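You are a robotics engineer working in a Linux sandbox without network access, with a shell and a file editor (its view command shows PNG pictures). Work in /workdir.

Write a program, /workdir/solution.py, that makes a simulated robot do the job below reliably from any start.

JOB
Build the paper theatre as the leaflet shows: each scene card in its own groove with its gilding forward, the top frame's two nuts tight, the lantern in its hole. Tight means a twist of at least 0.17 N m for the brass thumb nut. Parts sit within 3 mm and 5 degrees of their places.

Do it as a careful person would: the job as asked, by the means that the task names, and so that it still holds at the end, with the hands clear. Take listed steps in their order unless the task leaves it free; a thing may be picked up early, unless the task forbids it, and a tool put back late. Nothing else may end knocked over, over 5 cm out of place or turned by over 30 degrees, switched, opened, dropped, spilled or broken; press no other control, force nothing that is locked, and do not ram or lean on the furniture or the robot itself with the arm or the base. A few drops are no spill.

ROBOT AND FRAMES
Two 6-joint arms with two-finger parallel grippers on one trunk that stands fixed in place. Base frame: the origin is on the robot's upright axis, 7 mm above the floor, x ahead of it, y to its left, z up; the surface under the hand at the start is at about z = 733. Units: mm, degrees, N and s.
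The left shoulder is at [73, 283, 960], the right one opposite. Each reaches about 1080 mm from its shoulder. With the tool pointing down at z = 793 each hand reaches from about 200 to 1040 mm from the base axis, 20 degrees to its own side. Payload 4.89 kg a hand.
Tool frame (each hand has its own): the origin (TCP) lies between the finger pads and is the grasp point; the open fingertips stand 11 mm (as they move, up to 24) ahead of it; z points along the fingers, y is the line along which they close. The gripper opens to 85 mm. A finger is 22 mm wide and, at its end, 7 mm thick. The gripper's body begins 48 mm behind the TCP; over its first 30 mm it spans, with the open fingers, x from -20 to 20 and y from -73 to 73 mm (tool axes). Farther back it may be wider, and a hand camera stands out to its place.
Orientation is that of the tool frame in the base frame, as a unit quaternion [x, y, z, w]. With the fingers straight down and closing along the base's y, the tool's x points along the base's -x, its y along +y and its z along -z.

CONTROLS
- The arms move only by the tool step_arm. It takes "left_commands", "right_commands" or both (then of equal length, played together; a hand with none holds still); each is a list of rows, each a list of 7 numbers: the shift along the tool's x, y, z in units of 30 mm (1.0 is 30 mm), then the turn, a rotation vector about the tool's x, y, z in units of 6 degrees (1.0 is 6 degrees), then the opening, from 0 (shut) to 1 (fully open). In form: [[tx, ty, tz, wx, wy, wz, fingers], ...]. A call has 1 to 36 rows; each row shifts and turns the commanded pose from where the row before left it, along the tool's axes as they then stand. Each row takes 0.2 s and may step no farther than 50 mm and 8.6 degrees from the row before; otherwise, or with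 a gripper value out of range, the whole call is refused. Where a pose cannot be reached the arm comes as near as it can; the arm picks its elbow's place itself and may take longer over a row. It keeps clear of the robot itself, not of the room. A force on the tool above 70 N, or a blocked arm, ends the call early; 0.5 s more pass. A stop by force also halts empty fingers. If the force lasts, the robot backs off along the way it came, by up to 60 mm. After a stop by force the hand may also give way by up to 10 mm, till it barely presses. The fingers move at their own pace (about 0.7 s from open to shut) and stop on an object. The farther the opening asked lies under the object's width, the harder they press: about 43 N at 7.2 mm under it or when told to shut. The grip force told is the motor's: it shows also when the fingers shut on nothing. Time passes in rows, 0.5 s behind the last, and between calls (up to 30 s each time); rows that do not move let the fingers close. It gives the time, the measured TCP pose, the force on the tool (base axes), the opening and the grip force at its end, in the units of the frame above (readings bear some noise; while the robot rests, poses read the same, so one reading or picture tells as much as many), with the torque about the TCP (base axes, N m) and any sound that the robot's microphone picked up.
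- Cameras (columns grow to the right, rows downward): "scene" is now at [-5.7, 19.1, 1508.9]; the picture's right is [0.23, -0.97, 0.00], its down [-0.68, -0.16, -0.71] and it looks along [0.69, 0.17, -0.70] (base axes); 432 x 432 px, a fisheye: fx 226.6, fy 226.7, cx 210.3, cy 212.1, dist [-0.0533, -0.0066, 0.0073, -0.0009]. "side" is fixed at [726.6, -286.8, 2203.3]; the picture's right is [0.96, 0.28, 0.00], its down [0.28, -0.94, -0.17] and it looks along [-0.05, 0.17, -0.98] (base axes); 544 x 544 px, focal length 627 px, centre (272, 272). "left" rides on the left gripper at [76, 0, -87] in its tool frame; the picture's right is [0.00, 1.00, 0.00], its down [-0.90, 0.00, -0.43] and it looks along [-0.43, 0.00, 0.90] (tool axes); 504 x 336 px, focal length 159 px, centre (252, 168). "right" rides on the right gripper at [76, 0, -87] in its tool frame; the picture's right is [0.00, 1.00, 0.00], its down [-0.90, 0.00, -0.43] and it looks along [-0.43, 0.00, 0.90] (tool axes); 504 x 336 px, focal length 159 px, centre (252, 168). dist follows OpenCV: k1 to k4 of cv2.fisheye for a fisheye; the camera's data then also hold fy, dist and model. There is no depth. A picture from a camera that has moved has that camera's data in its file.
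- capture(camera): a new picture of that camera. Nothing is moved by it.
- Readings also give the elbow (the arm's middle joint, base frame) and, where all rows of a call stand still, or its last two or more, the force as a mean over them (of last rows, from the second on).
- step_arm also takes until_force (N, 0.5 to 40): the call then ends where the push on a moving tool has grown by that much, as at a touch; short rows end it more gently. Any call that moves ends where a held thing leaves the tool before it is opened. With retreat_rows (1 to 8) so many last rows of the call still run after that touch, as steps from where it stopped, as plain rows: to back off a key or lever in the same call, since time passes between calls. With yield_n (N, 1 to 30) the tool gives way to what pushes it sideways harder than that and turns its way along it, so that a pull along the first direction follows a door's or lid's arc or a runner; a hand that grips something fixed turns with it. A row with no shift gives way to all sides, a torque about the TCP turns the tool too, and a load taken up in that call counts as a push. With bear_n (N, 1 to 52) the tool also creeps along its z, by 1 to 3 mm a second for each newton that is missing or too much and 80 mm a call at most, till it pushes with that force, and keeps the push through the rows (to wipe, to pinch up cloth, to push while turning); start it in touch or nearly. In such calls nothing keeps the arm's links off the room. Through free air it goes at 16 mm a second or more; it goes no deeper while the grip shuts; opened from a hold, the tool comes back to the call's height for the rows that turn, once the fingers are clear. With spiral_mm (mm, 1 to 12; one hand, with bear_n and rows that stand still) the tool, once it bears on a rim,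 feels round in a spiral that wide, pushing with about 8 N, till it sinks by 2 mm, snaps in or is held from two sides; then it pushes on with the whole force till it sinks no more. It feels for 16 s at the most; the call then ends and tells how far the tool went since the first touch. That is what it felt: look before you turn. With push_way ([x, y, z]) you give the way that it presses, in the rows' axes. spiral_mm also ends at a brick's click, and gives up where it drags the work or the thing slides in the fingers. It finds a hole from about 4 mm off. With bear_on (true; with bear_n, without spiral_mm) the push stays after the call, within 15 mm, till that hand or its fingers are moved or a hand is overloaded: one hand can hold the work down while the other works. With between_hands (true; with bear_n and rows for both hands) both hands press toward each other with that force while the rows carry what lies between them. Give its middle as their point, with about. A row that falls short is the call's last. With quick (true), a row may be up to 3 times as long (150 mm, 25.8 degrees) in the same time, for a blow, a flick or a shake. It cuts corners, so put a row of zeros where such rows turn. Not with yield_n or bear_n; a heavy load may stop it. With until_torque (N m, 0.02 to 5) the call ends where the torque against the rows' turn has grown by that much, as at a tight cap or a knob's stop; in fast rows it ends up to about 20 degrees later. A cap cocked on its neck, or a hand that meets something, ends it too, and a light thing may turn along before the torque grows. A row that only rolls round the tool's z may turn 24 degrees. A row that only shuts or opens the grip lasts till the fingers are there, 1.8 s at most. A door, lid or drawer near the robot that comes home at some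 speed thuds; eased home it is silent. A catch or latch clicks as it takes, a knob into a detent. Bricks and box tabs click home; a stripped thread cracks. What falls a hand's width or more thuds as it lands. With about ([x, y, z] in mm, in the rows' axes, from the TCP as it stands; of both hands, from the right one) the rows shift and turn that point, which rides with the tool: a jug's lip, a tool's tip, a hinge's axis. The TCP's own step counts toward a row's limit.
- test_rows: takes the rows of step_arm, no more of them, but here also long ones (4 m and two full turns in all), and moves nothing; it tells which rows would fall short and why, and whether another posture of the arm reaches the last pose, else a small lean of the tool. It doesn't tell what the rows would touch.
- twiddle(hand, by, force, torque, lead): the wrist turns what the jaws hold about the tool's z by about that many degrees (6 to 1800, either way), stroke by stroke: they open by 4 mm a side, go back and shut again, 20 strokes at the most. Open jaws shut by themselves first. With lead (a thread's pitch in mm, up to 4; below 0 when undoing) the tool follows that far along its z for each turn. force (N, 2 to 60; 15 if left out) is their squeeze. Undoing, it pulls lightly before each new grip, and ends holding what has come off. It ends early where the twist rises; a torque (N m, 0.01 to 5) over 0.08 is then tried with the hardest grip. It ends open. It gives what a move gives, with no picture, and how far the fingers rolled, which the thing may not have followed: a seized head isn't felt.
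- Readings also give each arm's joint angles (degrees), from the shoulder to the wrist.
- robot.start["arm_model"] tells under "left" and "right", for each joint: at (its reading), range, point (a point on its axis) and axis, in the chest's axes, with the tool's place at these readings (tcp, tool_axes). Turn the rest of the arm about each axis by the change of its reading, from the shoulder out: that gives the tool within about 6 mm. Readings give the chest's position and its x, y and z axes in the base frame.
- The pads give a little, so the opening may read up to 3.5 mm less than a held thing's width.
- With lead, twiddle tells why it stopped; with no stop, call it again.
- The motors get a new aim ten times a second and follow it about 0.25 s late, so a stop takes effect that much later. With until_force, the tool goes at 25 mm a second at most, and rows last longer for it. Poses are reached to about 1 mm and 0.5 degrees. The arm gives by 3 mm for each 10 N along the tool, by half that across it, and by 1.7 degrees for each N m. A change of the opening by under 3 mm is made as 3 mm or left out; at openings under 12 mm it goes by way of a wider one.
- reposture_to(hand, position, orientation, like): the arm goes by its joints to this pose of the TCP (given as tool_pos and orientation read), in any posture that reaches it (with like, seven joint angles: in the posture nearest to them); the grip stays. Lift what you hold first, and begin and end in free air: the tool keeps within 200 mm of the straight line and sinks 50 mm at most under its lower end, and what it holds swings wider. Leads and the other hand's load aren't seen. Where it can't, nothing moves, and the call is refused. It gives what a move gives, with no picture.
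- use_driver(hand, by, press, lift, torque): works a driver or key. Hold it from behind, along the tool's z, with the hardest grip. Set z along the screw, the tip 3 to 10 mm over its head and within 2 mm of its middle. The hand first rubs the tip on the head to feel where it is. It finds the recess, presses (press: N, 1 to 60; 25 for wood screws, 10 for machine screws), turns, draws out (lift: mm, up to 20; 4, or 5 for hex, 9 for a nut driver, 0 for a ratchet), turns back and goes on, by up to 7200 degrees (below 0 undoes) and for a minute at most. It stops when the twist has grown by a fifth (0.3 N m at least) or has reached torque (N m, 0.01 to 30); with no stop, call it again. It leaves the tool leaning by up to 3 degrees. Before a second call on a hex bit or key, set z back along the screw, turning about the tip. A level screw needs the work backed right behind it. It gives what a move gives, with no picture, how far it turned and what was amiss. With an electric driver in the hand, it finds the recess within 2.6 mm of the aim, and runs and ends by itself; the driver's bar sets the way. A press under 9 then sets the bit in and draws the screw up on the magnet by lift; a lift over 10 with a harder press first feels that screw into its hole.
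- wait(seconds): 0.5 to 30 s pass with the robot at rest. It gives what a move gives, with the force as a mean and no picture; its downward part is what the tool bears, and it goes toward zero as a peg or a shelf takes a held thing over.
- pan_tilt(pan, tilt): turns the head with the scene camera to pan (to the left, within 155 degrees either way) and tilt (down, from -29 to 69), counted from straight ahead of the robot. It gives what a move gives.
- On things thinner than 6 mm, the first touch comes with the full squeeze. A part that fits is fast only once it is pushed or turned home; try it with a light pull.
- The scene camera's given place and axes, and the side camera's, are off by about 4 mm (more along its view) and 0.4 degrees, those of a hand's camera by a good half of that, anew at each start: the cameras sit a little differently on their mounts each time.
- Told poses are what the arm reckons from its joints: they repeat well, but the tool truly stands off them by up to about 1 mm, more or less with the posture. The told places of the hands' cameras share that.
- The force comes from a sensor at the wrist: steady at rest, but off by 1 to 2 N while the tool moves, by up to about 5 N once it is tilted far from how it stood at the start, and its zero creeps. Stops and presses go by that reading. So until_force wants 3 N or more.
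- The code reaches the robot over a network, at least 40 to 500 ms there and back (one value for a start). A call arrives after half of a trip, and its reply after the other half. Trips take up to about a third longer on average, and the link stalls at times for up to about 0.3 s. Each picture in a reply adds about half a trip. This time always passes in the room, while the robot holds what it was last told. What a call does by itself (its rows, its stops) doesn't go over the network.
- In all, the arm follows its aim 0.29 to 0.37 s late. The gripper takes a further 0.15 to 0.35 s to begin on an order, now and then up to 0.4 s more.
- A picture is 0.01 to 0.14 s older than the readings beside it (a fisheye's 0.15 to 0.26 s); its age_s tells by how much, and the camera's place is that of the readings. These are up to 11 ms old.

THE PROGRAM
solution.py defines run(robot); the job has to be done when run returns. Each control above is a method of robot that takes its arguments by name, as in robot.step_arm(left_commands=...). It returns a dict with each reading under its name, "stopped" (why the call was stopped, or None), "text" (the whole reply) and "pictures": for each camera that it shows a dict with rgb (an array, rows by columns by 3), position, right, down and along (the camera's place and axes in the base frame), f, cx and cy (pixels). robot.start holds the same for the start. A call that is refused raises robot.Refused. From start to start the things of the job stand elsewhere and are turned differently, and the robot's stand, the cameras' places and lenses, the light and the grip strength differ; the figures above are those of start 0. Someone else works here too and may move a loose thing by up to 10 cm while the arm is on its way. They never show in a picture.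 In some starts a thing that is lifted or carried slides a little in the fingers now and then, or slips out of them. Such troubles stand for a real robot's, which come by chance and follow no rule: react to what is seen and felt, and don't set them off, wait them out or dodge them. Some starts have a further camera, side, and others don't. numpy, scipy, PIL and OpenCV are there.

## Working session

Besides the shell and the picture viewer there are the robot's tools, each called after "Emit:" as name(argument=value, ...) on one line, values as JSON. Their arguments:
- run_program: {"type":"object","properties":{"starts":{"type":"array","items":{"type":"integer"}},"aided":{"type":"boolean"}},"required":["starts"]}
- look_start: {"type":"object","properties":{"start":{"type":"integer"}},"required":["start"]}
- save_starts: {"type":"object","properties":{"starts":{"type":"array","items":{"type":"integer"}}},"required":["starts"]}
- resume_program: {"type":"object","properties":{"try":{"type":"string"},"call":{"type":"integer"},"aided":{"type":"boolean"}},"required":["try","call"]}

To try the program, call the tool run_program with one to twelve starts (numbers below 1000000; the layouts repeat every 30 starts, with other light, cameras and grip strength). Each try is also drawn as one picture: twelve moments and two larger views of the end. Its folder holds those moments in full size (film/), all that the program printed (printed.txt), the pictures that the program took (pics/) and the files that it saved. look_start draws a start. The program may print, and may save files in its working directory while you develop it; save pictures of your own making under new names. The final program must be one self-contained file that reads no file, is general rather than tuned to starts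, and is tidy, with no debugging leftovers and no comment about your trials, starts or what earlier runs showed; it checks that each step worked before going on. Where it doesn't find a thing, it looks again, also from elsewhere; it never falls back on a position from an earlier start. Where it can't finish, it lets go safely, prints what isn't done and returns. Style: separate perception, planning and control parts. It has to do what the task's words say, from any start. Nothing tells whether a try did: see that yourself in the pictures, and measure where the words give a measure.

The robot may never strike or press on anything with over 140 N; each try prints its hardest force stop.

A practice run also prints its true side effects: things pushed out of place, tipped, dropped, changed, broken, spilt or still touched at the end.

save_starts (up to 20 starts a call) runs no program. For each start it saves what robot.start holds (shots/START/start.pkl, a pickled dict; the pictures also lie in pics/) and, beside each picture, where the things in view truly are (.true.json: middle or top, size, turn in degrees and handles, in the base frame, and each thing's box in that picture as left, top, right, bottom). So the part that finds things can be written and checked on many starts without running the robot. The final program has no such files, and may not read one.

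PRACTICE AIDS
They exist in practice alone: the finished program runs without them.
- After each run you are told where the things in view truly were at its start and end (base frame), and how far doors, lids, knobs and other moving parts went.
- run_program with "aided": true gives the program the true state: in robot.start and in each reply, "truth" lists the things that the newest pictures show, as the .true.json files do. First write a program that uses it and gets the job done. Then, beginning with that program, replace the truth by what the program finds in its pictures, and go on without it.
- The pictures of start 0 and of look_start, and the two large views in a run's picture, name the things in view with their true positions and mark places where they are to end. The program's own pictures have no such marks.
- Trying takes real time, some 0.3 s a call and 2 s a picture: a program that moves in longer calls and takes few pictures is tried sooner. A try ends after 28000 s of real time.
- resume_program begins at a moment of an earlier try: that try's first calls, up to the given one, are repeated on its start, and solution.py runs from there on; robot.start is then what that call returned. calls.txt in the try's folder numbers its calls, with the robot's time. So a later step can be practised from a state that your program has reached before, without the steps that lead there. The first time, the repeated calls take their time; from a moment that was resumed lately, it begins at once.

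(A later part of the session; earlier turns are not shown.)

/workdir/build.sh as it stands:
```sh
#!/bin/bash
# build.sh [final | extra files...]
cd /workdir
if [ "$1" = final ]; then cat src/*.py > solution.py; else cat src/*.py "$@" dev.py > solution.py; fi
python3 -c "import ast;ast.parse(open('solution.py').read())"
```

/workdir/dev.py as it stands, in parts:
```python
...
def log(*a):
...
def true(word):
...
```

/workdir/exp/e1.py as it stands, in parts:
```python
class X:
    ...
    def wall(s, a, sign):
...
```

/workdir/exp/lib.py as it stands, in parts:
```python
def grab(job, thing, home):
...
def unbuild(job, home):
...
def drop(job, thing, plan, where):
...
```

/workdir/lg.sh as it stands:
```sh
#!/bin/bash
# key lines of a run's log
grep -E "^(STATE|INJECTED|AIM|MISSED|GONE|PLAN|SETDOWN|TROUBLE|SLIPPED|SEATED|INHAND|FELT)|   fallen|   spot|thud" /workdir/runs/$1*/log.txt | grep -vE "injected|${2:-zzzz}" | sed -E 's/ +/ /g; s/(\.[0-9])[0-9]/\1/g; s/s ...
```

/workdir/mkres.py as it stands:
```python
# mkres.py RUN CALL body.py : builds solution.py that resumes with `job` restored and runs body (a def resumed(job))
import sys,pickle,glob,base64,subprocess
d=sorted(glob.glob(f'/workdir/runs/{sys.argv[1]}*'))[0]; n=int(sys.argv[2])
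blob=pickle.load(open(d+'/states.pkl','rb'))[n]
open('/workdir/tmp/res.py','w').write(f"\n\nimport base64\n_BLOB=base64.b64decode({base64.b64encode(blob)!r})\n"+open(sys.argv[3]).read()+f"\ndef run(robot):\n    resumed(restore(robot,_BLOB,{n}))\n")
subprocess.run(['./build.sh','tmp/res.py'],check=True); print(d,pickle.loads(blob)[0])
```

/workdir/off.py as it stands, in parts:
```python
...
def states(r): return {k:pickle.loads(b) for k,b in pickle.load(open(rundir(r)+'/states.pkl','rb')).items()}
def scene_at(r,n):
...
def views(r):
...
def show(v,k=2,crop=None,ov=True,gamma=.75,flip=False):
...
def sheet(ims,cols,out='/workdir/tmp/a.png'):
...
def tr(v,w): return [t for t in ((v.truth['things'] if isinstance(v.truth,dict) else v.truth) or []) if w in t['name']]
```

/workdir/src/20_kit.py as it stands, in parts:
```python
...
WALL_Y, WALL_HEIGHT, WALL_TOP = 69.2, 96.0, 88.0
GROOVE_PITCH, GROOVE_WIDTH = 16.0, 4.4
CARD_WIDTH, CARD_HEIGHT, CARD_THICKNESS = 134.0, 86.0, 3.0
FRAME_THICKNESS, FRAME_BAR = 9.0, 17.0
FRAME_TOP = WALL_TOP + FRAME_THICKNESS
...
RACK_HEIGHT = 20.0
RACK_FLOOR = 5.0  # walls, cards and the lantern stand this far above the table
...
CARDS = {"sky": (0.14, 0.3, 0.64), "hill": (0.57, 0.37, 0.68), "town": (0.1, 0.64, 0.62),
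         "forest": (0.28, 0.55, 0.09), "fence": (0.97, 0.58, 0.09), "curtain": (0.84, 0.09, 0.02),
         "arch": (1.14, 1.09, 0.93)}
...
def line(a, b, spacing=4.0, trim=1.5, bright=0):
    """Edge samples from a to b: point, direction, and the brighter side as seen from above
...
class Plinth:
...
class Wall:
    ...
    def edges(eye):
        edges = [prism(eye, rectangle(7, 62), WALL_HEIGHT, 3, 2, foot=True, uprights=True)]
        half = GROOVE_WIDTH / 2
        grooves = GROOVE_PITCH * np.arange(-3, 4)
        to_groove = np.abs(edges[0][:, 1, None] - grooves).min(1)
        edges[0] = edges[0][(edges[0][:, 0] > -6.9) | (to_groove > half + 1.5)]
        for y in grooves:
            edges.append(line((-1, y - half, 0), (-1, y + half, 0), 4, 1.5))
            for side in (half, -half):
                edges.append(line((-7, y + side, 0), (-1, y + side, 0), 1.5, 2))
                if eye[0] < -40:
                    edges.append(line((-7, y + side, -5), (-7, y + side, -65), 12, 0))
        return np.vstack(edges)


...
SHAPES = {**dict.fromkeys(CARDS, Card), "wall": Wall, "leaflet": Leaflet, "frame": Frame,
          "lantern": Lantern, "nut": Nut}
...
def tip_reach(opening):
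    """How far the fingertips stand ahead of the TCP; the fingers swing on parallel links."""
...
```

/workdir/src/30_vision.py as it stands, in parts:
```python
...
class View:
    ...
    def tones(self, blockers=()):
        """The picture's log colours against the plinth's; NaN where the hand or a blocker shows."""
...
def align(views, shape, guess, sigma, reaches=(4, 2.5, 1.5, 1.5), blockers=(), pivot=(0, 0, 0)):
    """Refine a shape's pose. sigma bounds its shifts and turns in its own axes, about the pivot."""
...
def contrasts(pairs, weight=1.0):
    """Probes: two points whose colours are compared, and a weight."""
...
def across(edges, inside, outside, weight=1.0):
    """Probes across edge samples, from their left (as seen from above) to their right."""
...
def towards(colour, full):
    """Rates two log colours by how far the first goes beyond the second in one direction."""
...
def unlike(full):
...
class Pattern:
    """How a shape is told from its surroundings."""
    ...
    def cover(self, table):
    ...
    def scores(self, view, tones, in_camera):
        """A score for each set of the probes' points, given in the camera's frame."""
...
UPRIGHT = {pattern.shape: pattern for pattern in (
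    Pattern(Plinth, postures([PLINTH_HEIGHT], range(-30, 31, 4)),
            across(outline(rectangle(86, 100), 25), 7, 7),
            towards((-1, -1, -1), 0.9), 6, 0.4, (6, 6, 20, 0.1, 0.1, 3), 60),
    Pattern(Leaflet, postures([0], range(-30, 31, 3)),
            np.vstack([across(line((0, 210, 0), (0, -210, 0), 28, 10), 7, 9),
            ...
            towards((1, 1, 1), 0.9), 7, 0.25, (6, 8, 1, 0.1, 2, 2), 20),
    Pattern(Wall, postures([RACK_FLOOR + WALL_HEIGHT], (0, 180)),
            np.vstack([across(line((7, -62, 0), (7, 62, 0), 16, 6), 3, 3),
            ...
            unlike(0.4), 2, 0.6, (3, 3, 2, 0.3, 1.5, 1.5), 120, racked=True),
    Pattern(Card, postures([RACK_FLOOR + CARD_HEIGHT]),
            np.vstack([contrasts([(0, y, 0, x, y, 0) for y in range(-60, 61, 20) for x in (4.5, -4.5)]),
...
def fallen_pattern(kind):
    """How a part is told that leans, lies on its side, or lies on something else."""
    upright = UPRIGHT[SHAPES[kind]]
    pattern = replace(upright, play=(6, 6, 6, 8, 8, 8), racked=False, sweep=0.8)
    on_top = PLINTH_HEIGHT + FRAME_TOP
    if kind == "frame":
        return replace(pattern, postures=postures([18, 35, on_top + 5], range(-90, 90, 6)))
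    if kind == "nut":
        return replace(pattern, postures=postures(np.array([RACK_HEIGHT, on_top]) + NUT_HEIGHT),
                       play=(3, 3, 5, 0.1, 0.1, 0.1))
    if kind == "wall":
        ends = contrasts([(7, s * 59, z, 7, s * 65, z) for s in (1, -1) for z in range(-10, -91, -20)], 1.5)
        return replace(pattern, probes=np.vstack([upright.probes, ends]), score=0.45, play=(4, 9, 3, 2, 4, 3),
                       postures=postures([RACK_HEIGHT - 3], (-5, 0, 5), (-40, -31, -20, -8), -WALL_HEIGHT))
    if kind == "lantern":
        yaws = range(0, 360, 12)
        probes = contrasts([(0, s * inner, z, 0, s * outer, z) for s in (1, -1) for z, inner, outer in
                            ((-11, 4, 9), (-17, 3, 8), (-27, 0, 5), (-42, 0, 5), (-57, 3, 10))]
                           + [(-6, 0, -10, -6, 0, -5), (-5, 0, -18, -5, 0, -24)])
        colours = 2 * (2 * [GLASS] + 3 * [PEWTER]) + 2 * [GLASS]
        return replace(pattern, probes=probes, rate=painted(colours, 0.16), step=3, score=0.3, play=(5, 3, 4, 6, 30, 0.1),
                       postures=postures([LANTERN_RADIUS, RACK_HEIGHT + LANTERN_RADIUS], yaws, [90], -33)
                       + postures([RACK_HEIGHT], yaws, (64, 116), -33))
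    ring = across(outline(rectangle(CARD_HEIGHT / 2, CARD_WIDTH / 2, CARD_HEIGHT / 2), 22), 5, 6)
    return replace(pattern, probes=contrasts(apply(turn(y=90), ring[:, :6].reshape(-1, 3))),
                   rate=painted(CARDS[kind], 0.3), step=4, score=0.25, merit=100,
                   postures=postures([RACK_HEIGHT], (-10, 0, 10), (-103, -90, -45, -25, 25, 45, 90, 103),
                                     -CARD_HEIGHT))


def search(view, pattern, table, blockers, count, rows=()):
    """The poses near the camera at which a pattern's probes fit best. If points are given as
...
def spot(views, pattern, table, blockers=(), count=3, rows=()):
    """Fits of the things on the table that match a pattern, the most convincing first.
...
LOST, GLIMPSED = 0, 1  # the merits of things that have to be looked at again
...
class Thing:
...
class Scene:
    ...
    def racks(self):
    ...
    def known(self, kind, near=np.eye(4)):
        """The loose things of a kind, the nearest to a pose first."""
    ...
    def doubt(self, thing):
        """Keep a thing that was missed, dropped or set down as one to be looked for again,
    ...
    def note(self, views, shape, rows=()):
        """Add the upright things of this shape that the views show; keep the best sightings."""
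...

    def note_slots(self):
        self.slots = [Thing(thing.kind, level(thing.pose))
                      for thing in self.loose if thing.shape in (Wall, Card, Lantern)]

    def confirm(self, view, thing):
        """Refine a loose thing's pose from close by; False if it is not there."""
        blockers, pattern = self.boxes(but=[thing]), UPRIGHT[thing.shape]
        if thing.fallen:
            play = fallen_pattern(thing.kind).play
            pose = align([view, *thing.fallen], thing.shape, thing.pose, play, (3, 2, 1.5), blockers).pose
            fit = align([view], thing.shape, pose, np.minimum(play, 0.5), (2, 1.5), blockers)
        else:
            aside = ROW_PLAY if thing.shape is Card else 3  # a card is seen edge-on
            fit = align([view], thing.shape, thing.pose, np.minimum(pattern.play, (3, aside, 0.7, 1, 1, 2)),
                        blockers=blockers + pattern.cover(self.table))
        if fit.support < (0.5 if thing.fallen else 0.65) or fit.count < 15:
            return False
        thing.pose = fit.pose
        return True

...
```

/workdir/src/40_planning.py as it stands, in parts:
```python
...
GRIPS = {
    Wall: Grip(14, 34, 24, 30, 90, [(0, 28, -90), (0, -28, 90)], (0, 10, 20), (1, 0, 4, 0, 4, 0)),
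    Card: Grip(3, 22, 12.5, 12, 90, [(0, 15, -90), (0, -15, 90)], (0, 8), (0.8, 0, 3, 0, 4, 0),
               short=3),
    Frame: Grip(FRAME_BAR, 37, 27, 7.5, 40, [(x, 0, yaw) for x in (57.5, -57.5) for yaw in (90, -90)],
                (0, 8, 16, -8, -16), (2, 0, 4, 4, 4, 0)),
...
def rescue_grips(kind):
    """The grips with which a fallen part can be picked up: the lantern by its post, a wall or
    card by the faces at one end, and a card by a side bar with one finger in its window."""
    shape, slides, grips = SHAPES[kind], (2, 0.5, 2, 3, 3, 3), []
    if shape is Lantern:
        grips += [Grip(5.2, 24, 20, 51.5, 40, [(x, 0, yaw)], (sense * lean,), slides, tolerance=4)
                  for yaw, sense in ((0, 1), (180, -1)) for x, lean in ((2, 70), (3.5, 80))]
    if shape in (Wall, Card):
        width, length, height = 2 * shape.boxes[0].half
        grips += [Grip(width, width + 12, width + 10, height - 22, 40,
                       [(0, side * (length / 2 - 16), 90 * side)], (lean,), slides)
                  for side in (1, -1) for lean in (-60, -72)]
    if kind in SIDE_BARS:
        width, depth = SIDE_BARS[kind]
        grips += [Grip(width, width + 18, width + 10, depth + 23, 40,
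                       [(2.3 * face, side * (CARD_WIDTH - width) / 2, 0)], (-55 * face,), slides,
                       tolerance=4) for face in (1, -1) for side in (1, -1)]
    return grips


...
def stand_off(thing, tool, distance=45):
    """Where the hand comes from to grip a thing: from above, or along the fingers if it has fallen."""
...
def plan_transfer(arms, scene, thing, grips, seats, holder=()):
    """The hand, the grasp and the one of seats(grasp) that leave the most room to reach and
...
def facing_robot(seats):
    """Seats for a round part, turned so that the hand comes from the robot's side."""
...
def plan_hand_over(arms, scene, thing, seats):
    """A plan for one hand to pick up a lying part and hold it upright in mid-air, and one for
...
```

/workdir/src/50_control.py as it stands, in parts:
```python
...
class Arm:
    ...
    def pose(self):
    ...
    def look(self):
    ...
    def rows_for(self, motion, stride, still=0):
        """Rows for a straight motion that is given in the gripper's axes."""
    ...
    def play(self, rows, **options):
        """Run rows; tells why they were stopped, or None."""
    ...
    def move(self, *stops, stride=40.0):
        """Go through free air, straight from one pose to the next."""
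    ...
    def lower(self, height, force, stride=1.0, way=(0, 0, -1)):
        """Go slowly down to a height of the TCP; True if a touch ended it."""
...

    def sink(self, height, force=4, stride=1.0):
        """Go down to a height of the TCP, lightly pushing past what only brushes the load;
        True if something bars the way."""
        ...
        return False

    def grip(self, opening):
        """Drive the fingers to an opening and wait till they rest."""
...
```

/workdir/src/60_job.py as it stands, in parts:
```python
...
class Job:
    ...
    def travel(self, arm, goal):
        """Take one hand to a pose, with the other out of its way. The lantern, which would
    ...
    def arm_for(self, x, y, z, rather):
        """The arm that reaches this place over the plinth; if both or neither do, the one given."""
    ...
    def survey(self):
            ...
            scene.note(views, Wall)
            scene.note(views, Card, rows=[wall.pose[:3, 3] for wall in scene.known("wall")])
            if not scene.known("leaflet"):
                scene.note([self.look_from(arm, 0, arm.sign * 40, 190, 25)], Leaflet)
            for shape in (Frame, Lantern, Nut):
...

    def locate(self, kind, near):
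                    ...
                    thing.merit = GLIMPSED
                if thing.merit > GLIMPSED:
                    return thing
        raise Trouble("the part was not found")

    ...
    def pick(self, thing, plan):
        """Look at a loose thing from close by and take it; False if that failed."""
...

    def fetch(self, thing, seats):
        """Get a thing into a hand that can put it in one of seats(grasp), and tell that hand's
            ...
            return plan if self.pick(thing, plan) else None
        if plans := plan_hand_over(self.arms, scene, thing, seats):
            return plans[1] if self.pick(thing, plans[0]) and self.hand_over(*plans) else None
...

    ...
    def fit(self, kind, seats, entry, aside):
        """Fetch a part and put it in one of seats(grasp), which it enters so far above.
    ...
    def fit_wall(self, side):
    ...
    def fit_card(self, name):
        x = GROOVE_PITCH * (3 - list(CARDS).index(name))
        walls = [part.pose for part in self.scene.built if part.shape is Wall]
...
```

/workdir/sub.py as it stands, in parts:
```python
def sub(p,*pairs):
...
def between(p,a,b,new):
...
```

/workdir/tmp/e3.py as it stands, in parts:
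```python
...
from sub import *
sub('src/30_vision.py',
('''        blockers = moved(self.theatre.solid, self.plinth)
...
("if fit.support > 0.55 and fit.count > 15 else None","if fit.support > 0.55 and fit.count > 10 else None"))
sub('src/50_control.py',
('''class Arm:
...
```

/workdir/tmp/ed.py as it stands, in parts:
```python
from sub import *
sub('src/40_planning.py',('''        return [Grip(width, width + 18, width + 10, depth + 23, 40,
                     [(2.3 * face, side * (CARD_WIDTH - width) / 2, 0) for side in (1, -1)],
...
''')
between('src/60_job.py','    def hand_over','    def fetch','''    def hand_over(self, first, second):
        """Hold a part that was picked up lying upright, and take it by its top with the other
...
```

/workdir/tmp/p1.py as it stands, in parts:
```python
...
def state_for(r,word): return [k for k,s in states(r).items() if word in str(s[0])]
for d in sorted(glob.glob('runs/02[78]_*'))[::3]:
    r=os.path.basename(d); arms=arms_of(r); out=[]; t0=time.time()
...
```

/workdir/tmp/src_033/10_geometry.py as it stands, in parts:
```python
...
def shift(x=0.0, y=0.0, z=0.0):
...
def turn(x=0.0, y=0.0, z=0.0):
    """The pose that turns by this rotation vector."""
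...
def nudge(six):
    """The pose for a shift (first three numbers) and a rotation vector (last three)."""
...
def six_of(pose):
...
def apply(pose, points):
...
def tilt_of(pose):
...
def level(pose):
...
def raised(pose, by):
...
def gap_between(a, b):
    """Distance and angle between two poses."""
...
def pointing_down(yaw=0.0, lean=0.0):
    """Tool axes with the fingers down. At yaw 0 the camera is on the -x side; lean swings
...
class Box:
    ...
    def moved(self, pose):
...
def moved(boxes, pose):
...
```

```bash
cd /workdir && grep -E "fit (OpenHand|Plinth)" runs/033_start38/log.txt | cut -c1-200; cat > tmp/x.py <<'E'
from off import *
V=views('033_start38')
sheet([show(V[n],1.3,ov=False) for n in (17,19,21,23)],2)
print(V[17].grey,V[6].grey)
E
./py tmp/x.py
```

```text
   fit OpenHand views=[3] x=[ 1.58 -0.32  2.6   0.13 -0.02  0.11] sd=[0.18 0.18 0.12 0.16 0.13 0.07] sup=0.94 n=117
   fit OpenHand views=[6, 8, 10, 12] x=[ 1.49 -0.23  2.56  0.19  0.05  0.12] sd=[0.1  0.1  0.07 0.09 0.07 0.03] sup=0.95 n=470
   fit Plinth views=[6, 8, 10, 12] x=[-0.27  0.03  1.03 -0.03  0.11  0.   -0.06] sd=[0.14 0.11 0.13 0.06 0.05 0.05 0.04] sup=0.93 n=816
   fit OpenHand views=[17, 19, 21, 23] x=[ 2.74  0.78 -3.71  0.06 -0.12  0.12] sd=[0.1  0.11 0.06 0.09 0.07 0.03] sup=0.97 n=507
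   fit Plinth views=[17, 19, 21, 23] x=[ 1.16 -0.89 -0.44  0.14  0.05 -0.09  0.12] sd=[0.14 0.1  0.13 0.05 0.06 0.06 0.04] sup=0.95 n=834
[4.32 4.3  4.29] [4.23 4.18 4.14]
```

View /workdir/tmp/a.png

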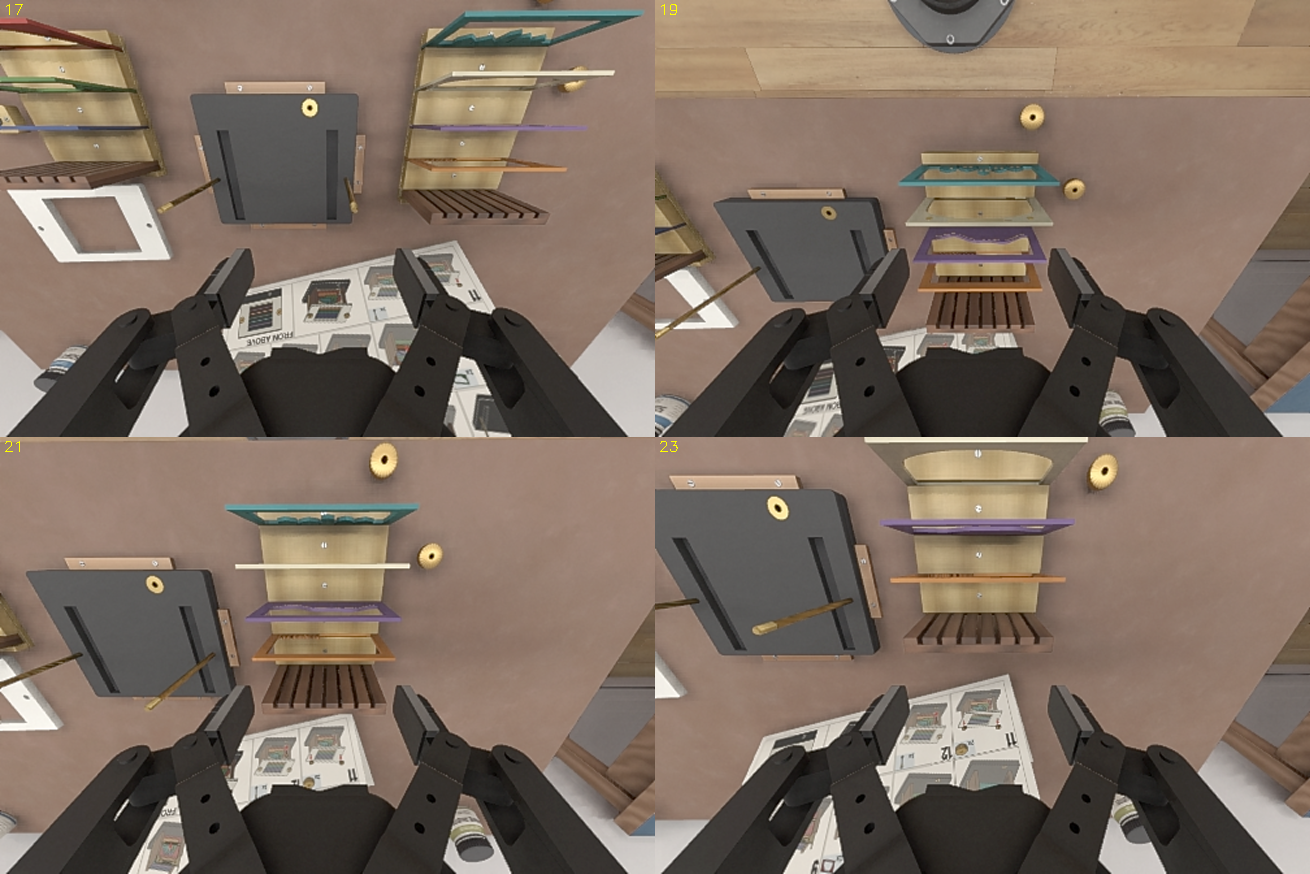

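```bash
cd /workdir && cat > tmp/x.py <<'E'
from off import *
import time
P=UPRIGHT[Wall]
pr=np.vstack([across(line((7, -62, 0), (7, 62, 0), 16, 6), 3, 3, 0.5),
                       contrasts([(3, s * 58, 0, 3, s * 66, 0) for s in (1, -1)], 2),
                       contrasts([(-4, y, 0, -4, y + 8, 0) for y in range(-48, 49, 16)], 2),
                       contrasts([(3, y, 0, 3, y + 8, 0) for y in range(-48, 49, 16)], -1.5)])
Q=replace(P,probes=pr,score=0.45)
for d in sorted(glob.glob('runs/02[78]_*')+glob.glob('runs/033*')):
    r=os.path.basename(d); V=views(r); sc=scene_at(r,0); n0=min(states(r)); out=[]
    for h in('right','left'):
        vs=[v for v in V.values() if v.side==h and v.n<=n0]; vs=vs[1:5] if h=='right' else vs[-4:]
        st=states(r)[n0][6][h=='left']
        for v in vs: v.mount=st[0]; v.tool=v.tool@turn(z=st[1])
        t=time.time(); F=spot(vs,Q,sc.table,moved(Plinth.boxes,sc.plinth)); t=time.time()-t
        f=F[0]; s=[max(p.scores(v,v.tones(),apply(inv(v.camera)@f.pose,p.points)[None])[0] for v in vs) for p in (P,Q)]
        T=min(tr(vs[-1],'wall'),key=lambda t:norm(t['centre']-f.pose[:3,3]))
        out.append(f'{s[0]:.2f} {s[1]:.2f} m={[round(f.merit) for f in F]} e={norm((T["centre"]-f.pose[:3,3])[:2]):.1f}')
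    print(r[4:],*out)
E
./py tmp/x.py
```

```text
start11 0.88 0.84 m=[414] e=0.9 0.76 0.76 m=[657] e=0.7
start14 0.91 0.89 m=[559] e=0.4 0.88 0.87 m=[566] e=0.3
start17 0.90 0.88 m=[616] e=1.2 0.73 0.75 m=[620] e=0.9
start18 0.91 0.89 m=[497] e=0.2 0.88 0.85 m=[598] e=0.2
start19 0.91 0.89 m=[556] e=0.2 0.82 0.80 m=[573] e=0.6
start20 0.91 0.89 m=[649] e=0.2 0.81 0.80 m=[564] e=0.3
start21 0.89 0.86 m=[621] e=0.5 0.82 0.81 m=[633] e=0.7
start22 0.92 0.90 m=[634, 152] e=0.9 0.79 0.78 m=[594] e=0.6
start23 0.91 0.89 m=[649, 147] e=0.3 0.80 0.80 m=[524] e=0.1
start24 0.92 0.89 m=[563] e=0.7 0.88 0.84 m=[642] e=1.1
start25 0.90 0.87 m=[583] e=0.8 0.83 0.80 m=[671] e=1.4
start26 0.90 0.87 m=[627] e=0.9 0.83 0.82 m=[613] e=1.1
start27 0.89 0.86 m=[531] e=0.8 0.79 0.81 m=[643] e=0.9
start28 0.90 0.87 m=[494] e=1.2 0.78 0.78 m=[526] e=0.3
start29 0.91 0.88 m=[662] e=1.0 0.88 0.85 m=[607] e=0.9
start30 0.92 0.90 m=[544] e=0.2 0.87 0.84 m=[608] e=0.4
start31 0.91 0.89 m=[403] e=0.3 0.81 0.80 m=[605] e=0.4
start32 0.89 0.86 m=[654] e=1.0 0.77 0.78 m=[567] e=1.8
start33 0.90 0.87 m=[355] e=0.2 0.83 0.82 m=[542] e=1.0
start34 0.89 0.86 m=[458] e=1.3 0.80 0.81 m=[602] e=1.0
start35 0.91 0.88 m=[625] e=0.6 0.82 0.81 m=[557] e=0.4
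start36 0.91 0.89 m=[484] e=0.2 0.75 0.76 m=[620] e=1.2
start37 0.90 0.88 m=[614, 320] e=0.6 0.81 0.80 m=[601] e=0.3Traceback (most recent call last):
  File "/workdir/tmp/x.py", line 16, in <module>
    f=F[0]; s=[max(p.scores(v,v.tones(),apply(inv(v.camera)@f.pose,p.points)[None])[0] for v in vs) for p in (P,Q)]
      ~^^^
IndexError: list index out of range
```

```bash
cd /workdir && cat > tmp/y.py <<'E'
exec(open('tmp/x.py').read().split('for d in')[0])
r='033_start38'; V=views(r); sc=scene_at(r,0); n0=23
vs=[V[n] for n in(17,19,21,23)]; st=states(r)[n0][6][1]
for v in vs: v.mount=st[0]; v.tool=v.tool@turn(z=st[1])
pose=shift(687,118,788+48)@turn(z=1)
f=align(vs,Wall,pose,P.play); print(f.merit,f.support,f.values)
for v in vs:
    print([round(p.scores(v,v.tones(),apply(inv(v.camera)@f.pose,p.points)[None])[0],2) for p in (P,Q)])
    for g in search(v,Q,sc.table,[],3):
        a=align([v],Wall,g,P.play,(5,3,2),P.cover(sc.table)); b=align(vs,Wall,a.pose,P.play,(3,2,1.5),P.cover(sc.table)); print('  ',six_of(inv(f.pose)@g),round(Q.scores(v,v.tones(),apply(inv(v.camera)@g,Q.points)[None])[0],2),round(a.support,2),round(b.merit))
E
./py tmp/y.py| sed 's/np.float64//g'
```

```text
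524.0 0.8156626506024096 [-0.17  0.26  0.29  0.05 -0.57 -0.13]
[(0.69), (0.74)]
   [ -7.63 -10.97  -0.3   -0.05   0.57   0.11] 0.8 0.52 -124
   [-155.59  -23.26    1.18   -0.9    -0.07 -179.89] 0.79 0.42 -92
   [-125.62   -9.2     0.87   -0.9    -0.07 -179.89] 0.69 0.59 -104
[(0.0), (0.0)]
   [-175.09   -2.32    1.35   -0.05    0.57    0.11] 0.81 0.58 -95
   [-125.06  -16.23    0.87   -0.9    -0.07 -179.89] 0.76 0.48 -165
   [-141.1     1.74    1.01   -0.05    0.57    0.11] 0.71 0.4 -122
[(0.56), (0.6)]
   [-162.27    3.51    1.22   -0.9    -0.07 -179.89] 0.86 0.49 -78
   [-60.27   1.71   0.21  -0.05   0.57   0.11] 0.8 0.46 -126
   [-134.26   -0.43    0.95   -0.05    0.57    0.11] 0.71 0.46 -204
[(0.53), (0.59)]
   [-90.02   0.92   0.51  -0.05   0.57   0.11] 0.74 0.41 -231
   [ -17.99  -18.94   -0.2    -0.9    -0.07 -179.89] 0.69 0.39 -167
   [ 1.99 -6.9  -0.4  -0.05  0.57  0.11] 0.67 0.48 0
```

```bash
cd /workdir && python3 - <<'E'
s=open('tmp/x.py').read()
a=s.index('pr=');b=s.index('for d in')
s=s[:a]+'''pr=contrasts([(x,y+dy,0,-4,y,0) for y in range(-48,49,16) for x,dy in ((-4,8),(-4,-8),(2,0))])
Q=replace(P,probes=pr,score=0.45,rate=towards((1,1,1),1.2))
'''+s[b:]
open('tmp/x.py','w').write(s)
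E
./py tmp/y.py| sed 's/np.float64//g'; ./py tmp/x.py
```

```text
524.0 0.8156626506024096 [-0.17  0.26  0.29  0.05 -0.57 -0.13]
[(0.69), (1.0)]
   [  -9.64   -0.97   -0.29   -0.9    -0.07 -179.89] 1.0 0.55 -7
   [ 2.35  1.05 -0.41 -0.05  0.57  0.11] 1.0 0.96 552
   [  2.42 -32.95  -0.39  -0.05   0.57   0.11] 0.82 0.73 271
[(0.0), (0.0)]
   [ -21.07  -16.03   -0.17   -0.9    -0.07 -179.89] 0.64 0.33 -168
   [ -21.13   15.97   -0.19   -0.9    -0.07 -179.89] 0.62 0.3 -182
   [ -7.07 -16.    -0.31  -0.05   0.57   0.11] 0.5 0.69 385
[(0.56), (1.0)]
   [-2.27 -0.18 -0.37 -0.05  0.57  0.11] 1.0 0.92 550
   [ -14.27   -0.2    -0.25   -0.9    -0.07 -179.89] 0.81 0.42 -102
   [-0.33 33.83 -0.41 -0.05  0.57  0.11] 0.71 0.79 247
[(0.53), (1.0)]
   [-2.02 -0.91 -0.37 -0.05  0.57  0.11] 1.0 0.83 554
   [  0.04 -32.9   -0.36  -0.05   0.57   0.11] 0.8 0.62 273
   [ -14.03    1.07   -0.25   -0.9    -0.07 -179.89] 0.77 0.37 -141
start11 0.88 1.00 m=[416] e=0.9 0.76 1.00 m=[657] e=0.7
start14 0.91 1.00 m=[562] e=0.4 0.88 1.00 m=[560] e=0.3
start17 0.90 1.00 m=[622, 124] e=1.2 0.73 1.00 m=[622] e=0.9
start18 0.91 1.00 m=[499] e=0.2 0.88 1.00 m=[596] e=0.1
start19 0.91 1.00 m=[550] e=0.2 0.82 1.00 m=[573] e=0.6
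start20 0.91 1.00 m=[653] e=0.2 0.81 1.00 m=[566] e=0.3
start21 0.89 1.00 m=[619] e=0.5 0.82 1.00 m=[627] e=0.7
start22 0.92 1.00 m=[636] e=0.9 0.79 1.00 m=[598] e=0.6
start23 0.91 1.00 m=[649] e=0.3 0.80 1.00 m=[524] e=0.1
start24 0.92 1.00 m=[561] e=0.7 0.88 1.00 m=[642] e=1.1
start25 0.90 1.00 m=[585] e=0.8 0.83 1.00 m=[675] e=1.4
start26 0.90 1.00 m=[627] e=0.9 0.83 1.00 m=[613] e=1.1
start27 0.89 1.00 m=[533] e=0.8 0.79 1.00 m=[641] e=0.9
start28 0.90 1.00 m=[494] e=1.2 0.78 1.00 m=[524] e=0.3
start29 0.91 1.00 m=[666, 120] e=1.0 0.88 1.00 m=[607] e=0.9
start30 0.92 1.00 m=[546] e=0.2 0.87 1.00 m=[604] e=0.4
start31 0.91 1.00 m=[401] e=0.3 0.81 1.00 m=[605] e=0.4
start32 0.89 1.00 m=[656] e=1.0 0.77 1.00 m=[567] e=1.8
start33 0.90 1.00 m=[357] e=0.3 0.83 1.00 m=[542] e=1.0
start34 0.89 1.00 m=[456] e=1.3 0.80 1.00 m=[608] e=1.0
start35 0.91 1.00 m=[621] e=0.6 0.82 1.00 m=[557] e=0.4
start36 0.91 1.00 m=[482] e=0.2 0.75 1.00 m=[620] e=1.2
start37 0.90 1.00 m=[614, 322] e=0.6 0.81 1.00 m=[601] e=0.3
start38 0.85 1.00 m=[598] e=0.3 0.69 1.00 m=[556] e=0.3
start39 0.89 1.00 m=[573] e=0.6 0.82 1.00 m=[653] e=0.3
start40 0.90 1.00 m=[627] e=0.3 0.83 1.00 m=[613] e=1.7
start41 0.91 1.00 m=[603] e=0.3 0.80 1.00 m=[491] e=0.9
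start42 0.91 1.00 m=[503] e=0.9 0.82 1.00 m=[623] e=0.2
start43 0.92 1.00 m=[481] e=0.3 0.79 1.00 m=[528] e=0.8
start44 0.91 1.00 m=[632] e=0.3 0.87 1.00 m=[667] e=0.7
```

```bash
cd /workdir && cat > tmp/e.py <<'E'
from sub import *
between('src/30_vision.py','    Pattern(Wall,','    Pattern(Card,','''    Pattern(Wall, postures([RACK_FLOOR + WALL_HEIGHT]),
            contrasts([(x, y + dy, 0, -4, y, 0) for y in GROOVES for x, dy in ((-4, 8), (-4, -8), (2, 0))]),
            towards((1, 1, 1), 1.8), 2, 0.4, (3, 3, 2, 0.3, 1.5, 1.5), 160, racked=True),
''')
between('src/30_vision.py','    if kind == "wall":','    if kind == "lantern":','''    if kind == "wall":
        probes = np.vstack([
            across(line((7, -62, 0), (7, 62, 0), 16, 6), 3, 3),
            contrasts([(-4, y, 0, -4, y + 8, 0) for y in GROOVES], 2),
            contrasts([(3, y, 0, 3, y + 8, 0) for y in GROOVES], -1.5),
            contrasts([(7, s * 59, z, 7, s * 65, z) for s in (1, -1) for z in range(0, -91, -15)], 1.5)])
        return replace(pattern, probes=probes, rate=unlike(0.4), play=(4, 9, 3, 2, 4, 3),
                       postures=postures([RACK_HEIGHT - 3], (-5, 0, 5), range(-40, 1, 10), -WALL_HEIGHT))
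''')
sub('src/30_vision.py',('''    upright = UPRIGHT[SHAPES[kind]]
    pattern = replace(upright,''','''    pattern = replace(UPRIGHT[SHAPES[kind]],'''))
between('src/30_vision.py','    def note_slots','    def confirm','''    def note_slots(self):
        """Remember where walls, cards and the lantern stand in their racks."""
        for thing in self.loose:
            standing = thing.shape in (Wall, Card, Lantern) and thing.merit > GLIMPSED and not thing.fallen
            if standing and all(gap_between(slot.pose, thing.pose)[0] > 20 for slot in self.slots):
                self.slots.append(Thing(thing.kind, level(thing.pose)))

''')
sub('src/20_kit.py',('GROOVE_PITCH, GROOVE_WIDTH = 16.0, 4.4\n','GROOVE_PITCH, GROOVE_WIDTH = 16.0, 4.4\nGROOVES = GROOVE_PITCH * np.arange(3, -4, -1)  # from the back to the front\n'),
('''        grooves = GROOVE_PITCH * np.arange(-3, 4)
''',''),('None] - grooves)','None] - GROOVES)'),('for y in grooves:','for y in GROOVES:'))
sub('src/60_job.py',('x = GROOVE_PITCH * (3 - list(CARDS).index(name))','x = GROOVES[list(CARDS).index(name)]'),
('''            scene.note(views, Card, rows=[wall.pose[:3, 3] for wall in scene.known("wall")])
''','''            scene.note(views, Card, rows=[wall.pose[:3, 3] for wall in scene.known("wall")
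                                          if (inv(plinth) @ wall.pose)[1, 3] * arm.sign > 0])
'''),
('''                if thing.merit > GLIMPSED:
                    return thing''','''                if thing.merit > GLIMPSED:
                    scene.note_slots()
                    return thing'''),
('''    def fetch(self''','''    def stand_up(self, wall):
        """Press on the top of a leaning wall and rock it upright about its foot."""
        x, y, z = (inv(self.scene.plinth) @ wall.pose)[:3, 3]
        arm = self.arm_for(x + 50, y, z + 70, rather=self.arms[int(y > 0)])
        foot = wall.pose @ shift(z=-WALL_HEIGHT)
        tool = shift(3, 0, WALL_HEIGHT + tip_reach(0)) @ pointing_down()
        arm.grip(0)
        self.travel(arm, stand_off(wall, foot @ tool, 15))
        if arm.lower((foot @ tool)[2, 3] - 6, 3, way=arm.pose[:3, 2]):
            swing = six_of(inv(foot) @ level(foot))
            arm.press_along([foot @ nudge(share * swing) @ tool for share in np.linspace(0, 1, 30)], 4)
        arm.move(stand_off(wall, arm.pose, 30), stride=10)

    def fetch(self'''),
('''        if plans := plan_hand_over(''','''        if thing.shape is Wall and 5 < tilt_of(thing.stance) < 45:
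            self.stand_up(thing)
            return None
        if plans := plan_hand_over('''))
sub('src/50_control.py',('''    def sink(self''','''    def press_along(self, path, force):
        """Follow the steps of a path of poses while pushing along the fingers."""
        rows = [row for a, b in zip(path, path[1:]) for row in self.rows_for(inv(a) @ b, 5.0)]
        self.play(rows + self.rows_for(np.eye(4), 1.0, still=4), bear_n=force)

    def sink(self'''))
sub('src/40_planning.py',('height - 22, 40,','height - 18, 40,'),('length / 2 - 16','length / 2 - 14'))
E
./py tmp/e.py; ./py tmp/f1.py 033_start43:59,61,63:wall 033_start43:66,68,70:wall;  python3 mkres.py 033_start43 47 exp/x.py
```

```text
033_start43 wall 3.8s 0.89@3.9 0.89@3.9 0.88@3.8 0.87@2.7 0.87@2.9 0.87@2.5 0.86@2.9 0.71@10.0 0.70@9.9 (array([-0.44,  0.6 , -3.82]), 30, 31)
     merit 401 sup 0.87 [-0.73  0.21 -2.08] 31 31
     merit 401 sup 0.87 [-0.73  0.21 -2.06] 31 31
033_start43 wall 3.9s 0.67@46.9 0.67@47.0 0.67@44.2 0.66@1.8 0.65@72.1 0.63@10.4 0.61@35.3 0.59@44.7 0.55@54.2 (array([-45.76,   0.74,  10.44]), 4, 31)
     merit 306 sup 0.81 [-0.89  0.5  -1.5 ] 31 31
/workdir/runs/033_start43 ('fit_wall', -1)
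```

Emit:
resume_program(try="033_start43", call=56, aided=true)

```text
start 43: the program ran to its end; ended at 275 s after 78 calls; force stops 0; side effects: none; picture: runs/036_start43/film.png
truly, at the start (base frame, mm): grooved wall middle [640.0, 177.0, 799.0], turned 179.0 degrees; grooved wall middle [595.0, -292.0, 799.0], turned 179.0 degrees; sky scene card middle [546.0, -292.0, 794.0], turned -91.0 degrees; hill scene card middle [552.0, 178.0, 794.0], turned -91.0 degrees; town scene card middle [472.0, 179.0, 794.0], turned -91.0 degrees; forest scene card middle [507.0, -291.0, 794.0], turned -91.0 degrees; fence scene card middle [591.0, 178.0, 794.0], turned -91.0 degrees; curtain scene card middle [468.0, -291.0, 794.0], turned -91.0 degrees; arch scene card middle [511.0, 179.0, 794.0], turned -91.0 degrees; top frame middle [775.0, -304.0, 750.0], turned -82.0 degrees; toy street lantern middle [536.0, -412.0, 784.0], turned -91.0 degrees; brass thumb nut middle [701.0, 413.0, 753.0], turned 76.0 degrees; brass thumb nut middle [468.0, -2.0, 753.0], turned 171.0 degrees; theatre plinth middle [600.0, -57.0, 810.0], turned -91.0 degrees; leaflet middle [880.0, 54.0, 878.0], turned -98.0 degrees; fibre paste jar lid middle [1015.0, 458.0, 808.0], turned -87.0 degrees
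truly, at the end (base frame, mm): grooved wall middle [616.0, 12.0, 804.0], turned -91.0 degrees; grooved wall middle [578.0, -101.0, 812.0], turned 91.0 degrees; sky scene card middle [546.0, -292.0, 794.0], turned -91.0 degrees; hill scene card middle [552.0, 178.0, 794.0], turned -91.0 degrees; town scene card middle [472.0, 179.0, 794.0], turned -91.0 degrees; forest scene card middle [507.0, -291.0, 794.0], turned -91.0 degrees; fence scene card middle [591.0, 178.0, 794.0], turned -91.0 degrees; curtain scene card middle [468.0, -291.0, 794.0], turned -91.0 degrees; arch scene card middle [511.0, 179.0, 794.0], turned -91.0 degrees; top frame middle [775.0, -304.0, 750.0], turned -82.0 degrees; toy street lantern middle [536.0, -412.0, 784.0], turned -91.0 degrees; brass thumb nut middle [701.0, 413.0, 753.0], turned 76.0 degrees; brass thumb nut middle [468.0, -2.0, 753.0], turned 171.0 degrees; fibre paste jar lid middle [1015.0, 458.0, 808.0], turned -87.0 degrees; fibre paste jar middle [1015.0, 458.0, 779.0], turned -87.0 degrees; leaflet middle [880.0, 54.0, 878.0], turned -98.0 degrees
FAILED Trouble('the part was not found')
```

```bash
cd /workdir && ./lg.sh 036 'NONE|spot' | cut -c1-150; grep -B1 -A1 "bear_n': 4" runs/036*/log.txt | cut -c1-200
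```

```text
STATE 47 ('fit_wall', -1)
#48 t=130.9 right 0.0 heard: thud
 fallen Wall [50, 52, 54]
 fallen Wall [57, 59, 61]
 fallen Wall [64, 66, 68]
 fallen Wall [71, 73, 75]
 fallen Wall [78, 80, 82]
 fallen Wall [85, 87, 89]
 fallen Wall [92, 94, 96]
 fallen Wall [100, 102, 104]
 fallen Wall [107, 109, 111]
 fallen Wall [114, 116, 118]
 fallen Wall [121, 123, 125]
TROUBLE ('the part was not found',) ['g:1955', 'fit_wall:1773', 'fit:1758', 'locate:1523']
TROUBLE Trouble('the part was not found') ['run:2029', 'run:1884', 'resumed:1879', 'g:1955', 'fit_wall:1773', 'fit:1758', 'locate:1523']
```

```bash
cd /workdir && head -5 runs/036*/log.txt | cut -c1-200; cat exp/lib.py - > exp/x.py <<'E'
def resumed(job):
    thing = job.scene.known('wall')[0]; home = level(thing.pose); plan = grab(job, thing, home)
    for off in (shift(4, -10, 20) @ turn(y=-1), shift(-12, 15, 25) @ turn(y=-8, z=3), shift(2.5, 0, 120), shift(-25, 0, 25) @ turn(y=-12)):
        drop(job, thing, plan, home @ off); job.fit_wall(-1); print(_N[0], true('wall'))
        thing, plan = unbuild(job, home)
E
python3 mkres.py 033_start43 47 exp/x.py
```

```text
STATE 47 ('fit_wall', -1)
#48 t=130.9 right step_arm n=5  p=[ 587.3 -100.7 1001.9] w=84.8 F=[-0.5 -0.1 -0.5] M=[ 0.02 -0.09  0.  ] G=0.0  heard: thud
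#49 t=133.3 right step_arm n=8  p=[ 574.2 -292.3  952.8] w=84.8 F=[-0.6  0.4  0.2] M=[-0.06 -0.1   0.  ] G=0.0  
#51 t=135.2 right step_arm n=4  p=[ 616.  -247.4  922.6] w=84.8 F=[-0.6  0.   0.6] M=[-0.01 -0.1   0.01] G=0.1  
#53 t=137.4 right step_arm n=6  p=[ 668.8 -338.9  912.8] w=84.8 F=[-0.4  0.7  0.1] M=[-0.12 -0.06  0.  ] G=0.0  
/workdir/runs/033_start43 ('fit_wall', -1)
```

Emit:
resume_program(try="033_start43", call=47, aided=true)

```text
start 43: the program ran to its end; ended at 136 s after 15 calls; force stops 0; side effects: none; picture: runs/037_start43/film.png
truly, at the start (base frame, mm): grooved wall middle [640.0, 177.0, 799.0], turned 179.0 degrees; grooved wall middle [595.0, -292.0, 799.0], turned 179.0 degrees; sky scene card middle [546.0, -292.0, 794.0], turned -91.0 degrees; hill scene card middle [552.0, 178.0, 794.0], turned -91.0 degrees; town scene card middle [472.0, 179.0, 794.0], turned -91.0 degrees; forest scene card middle [507.0, -291.0, 794.0], turned -91.0 degrees; fence scene card middle [591.0, 178.0, 794.0], turned -91.0 degrees; curtain scene card middle [468.0, -291.0, 794.0], turned -91.0 degrees; arch scene card middle [511.0, 179.0, 794.0], turned -91.0 degrees; top frame middle [775.0, -304.0, 750.0], turned -82.0 degrees; toy street lantern middle [536.0, -412.0, 784.0], turned -91.0 degrees; brass thumb nut middle [701.0, 413.0, 753.0], turned 76.0 degrees; brass thumb nut middle [468.0, -2.0, 753.0], turned 171.0 degrees; theatre plinth middle [600.0, -57.0, 810.0], turned -91.0 degrees; leaflet middle [880.0, 54.0, 878.0], turned -98.0 degrees; fibre paste jar lid middle [1015.0, 458.0, 808.0], turned -87.0 degrees
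truly, at the end (base frame, mm): grooved wall middle [616.0, 12.0, 804.0], turned -91.0 degrees; grooved wall middle [595.0, -300.0, 799.0], turned 179.0 degrees; sky scene card middle [546.0, -292.0, 794.0], turned -91.0 degrees; hill scene card middle [552.0, 178.0, 794.0], turned -91.0 degrees; town scene card middle [472.0, 179.0, 794.0], turned -91.0 degrees; forest scene card middle [507.0, -291.0, 794.0], turned -91.0 degrees; fence scene card middle [591.0, 178.0, 794.0], turned -91.0 degrees; curtain scene card middle [468.0, -291.0, 794.0], turned -91.0 degrees; arch scene card middle [511.0, 179.0, 794.0], turned -91.0 degrees; top frame middle [775.0, -304.0, 750.0], turned -82.0 degrees; toy street lantern middle [536.0, -412.0, 784.0], turned -91.0 degrees; brass thumb nut middle [701.0, 413.0, 753.0], turned 76.0 degrees; brass thumb nut middle [468.0, -2.0, 753.0], turned 171.0 degrees; theatre plinth middle [600.0, -57.0, 810.0], turned -91.0 degrees
FAILED Slipped('the part slipped out of the right hand')
```

```bash
cd /workdir && ./lg.sh 037 'NONE|spot' | cut -c1-150; grep -B1 -A1 "bear_n': 4" runs/037*/log.txt | cut -c1-200
```

```text
PLAN wall [ -2.9 -235.1 82.1 0.1 -1.5 -0.1] right grasp [ -0. -28. -5.3] pick 89.3 put 89.8 lean 0.0 3.0
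AIM wall [ 0.2 0.4 -2.1] 0 0 grooved wall
SLIPPED ('the part slipped out of the right hand',) ['travel:1434', 'move:1340', '_play2:2012', 'play:1329']
TROUBLE Slipped('the part slipped out of the right hand') ['run:2028', 'run:1883', 'resumed:1879', 'drop:1872', 'travel:1434', 'move:1340', '_play2:20
```

```bash
cd /workdir && cat > exp/lib.py <<'E'
def grab(job, thing, home):
    scene = job.scene; seat = inv(scene.plinth) @ home
    plan = plan_transfer(job.arms, scene, thing, [GRIPS[thing.shape]], facing_robot([seat]) if thing.shape in (Nut, Lantern) else lambda g: [seat, seat @ turn(z=180)][:1 + (thing.shape is Frame)])
    assert job.pick(thing, plan); return plan
def drop(job, thing, where):
    plan = grab(job, thing, level(where)); arm = plan.arm
    if (inv(job.scene.plinth @ plan.seat) @ where)[0, 0] < 0 and thing.shape is Frame: where = where @ turn(z=180)
    if thing.shape in (Nut, Lantern): where = where @ inv(level(where)) @ job.scene.plinth @ plan.seat
    job.travel(arm, where @ inv(arm.hold.measured)); w = arm.hold.grip.width; arm.hold = None
    arm.grip(w + 12); arm.move(raised(arm.pose, 30)); thing.pose = level(where); job.scene.doubt(thing); arm.look(); log('INJECTED', thing.kind, true(thing.kind))
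def series(job, kind, fit, offs, near=np.eye(4)):
    scene = job.scene; thing = scene.known(kind, near)[0]; home = level(thing.pose)
    for k, off in enumerate(offs):
        if k:
            part = scene.built.pop(); thing = Thing(part.kind, scene.plinth @ part.pose, 500, CARDS.get(part.kind)); scene.loose.append(thing)
            if thing.shape is Card: thing.pose = raised(thing.pose, 5)
        drop(job, thing, off(home) if callable(off) else home @ off); fit(); print(_N[0], true(kind))
E
grep STATE runs/033_start36/log.txt | tr '\n' ' '; cat exp/lib.py - > exp/x.py <<'E'
def resumed(job):
    series(job, 'wall', lambda: job.fit_wall(-1), (shift(4, -10, 20) @ turn(y=-1), shift(-12, 15, 25) @ turn(y=-8, z=3), shift(2.5, 0, 120), shift(-25, 0, 25) @ turn(y=-12)))
E
python3 mkres.py 033_start36 47 exp/x.py
```

```text
STATE 23 ('fit_wall', 1) STATE 46 ('fit_wall', -1) STATE 71 ('fit_card', 'sky') STATE 103 ('fit_card', 'hill') STATE 130 ('fit_card', 'town') STATE 158 ('fit_card', 'forest') STATE 184 ('fit_card', 'fence') STATE 216 ('fit_card', 'curtain') STATE 244 ('fit_card', 'arch') STATE 272 ('fit_frame',) STATE 300 ('fit_nut', -1) STATE 325 ('fit_nut', 1) STATE 351 ('tighten_nuts',) STATE 421 ('fit_lantern',) Traceback (most recent call last):
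  File "/workdir/mkres.py", line 4, in <module>
    blob=pickle.load(open(d+'/states.pkl','rb'))[n]
         ~~~~~~~~~~~~~~~~~~~~~~~~~~~~~~~~~~~~~~~^^^
KeyError: 47
```

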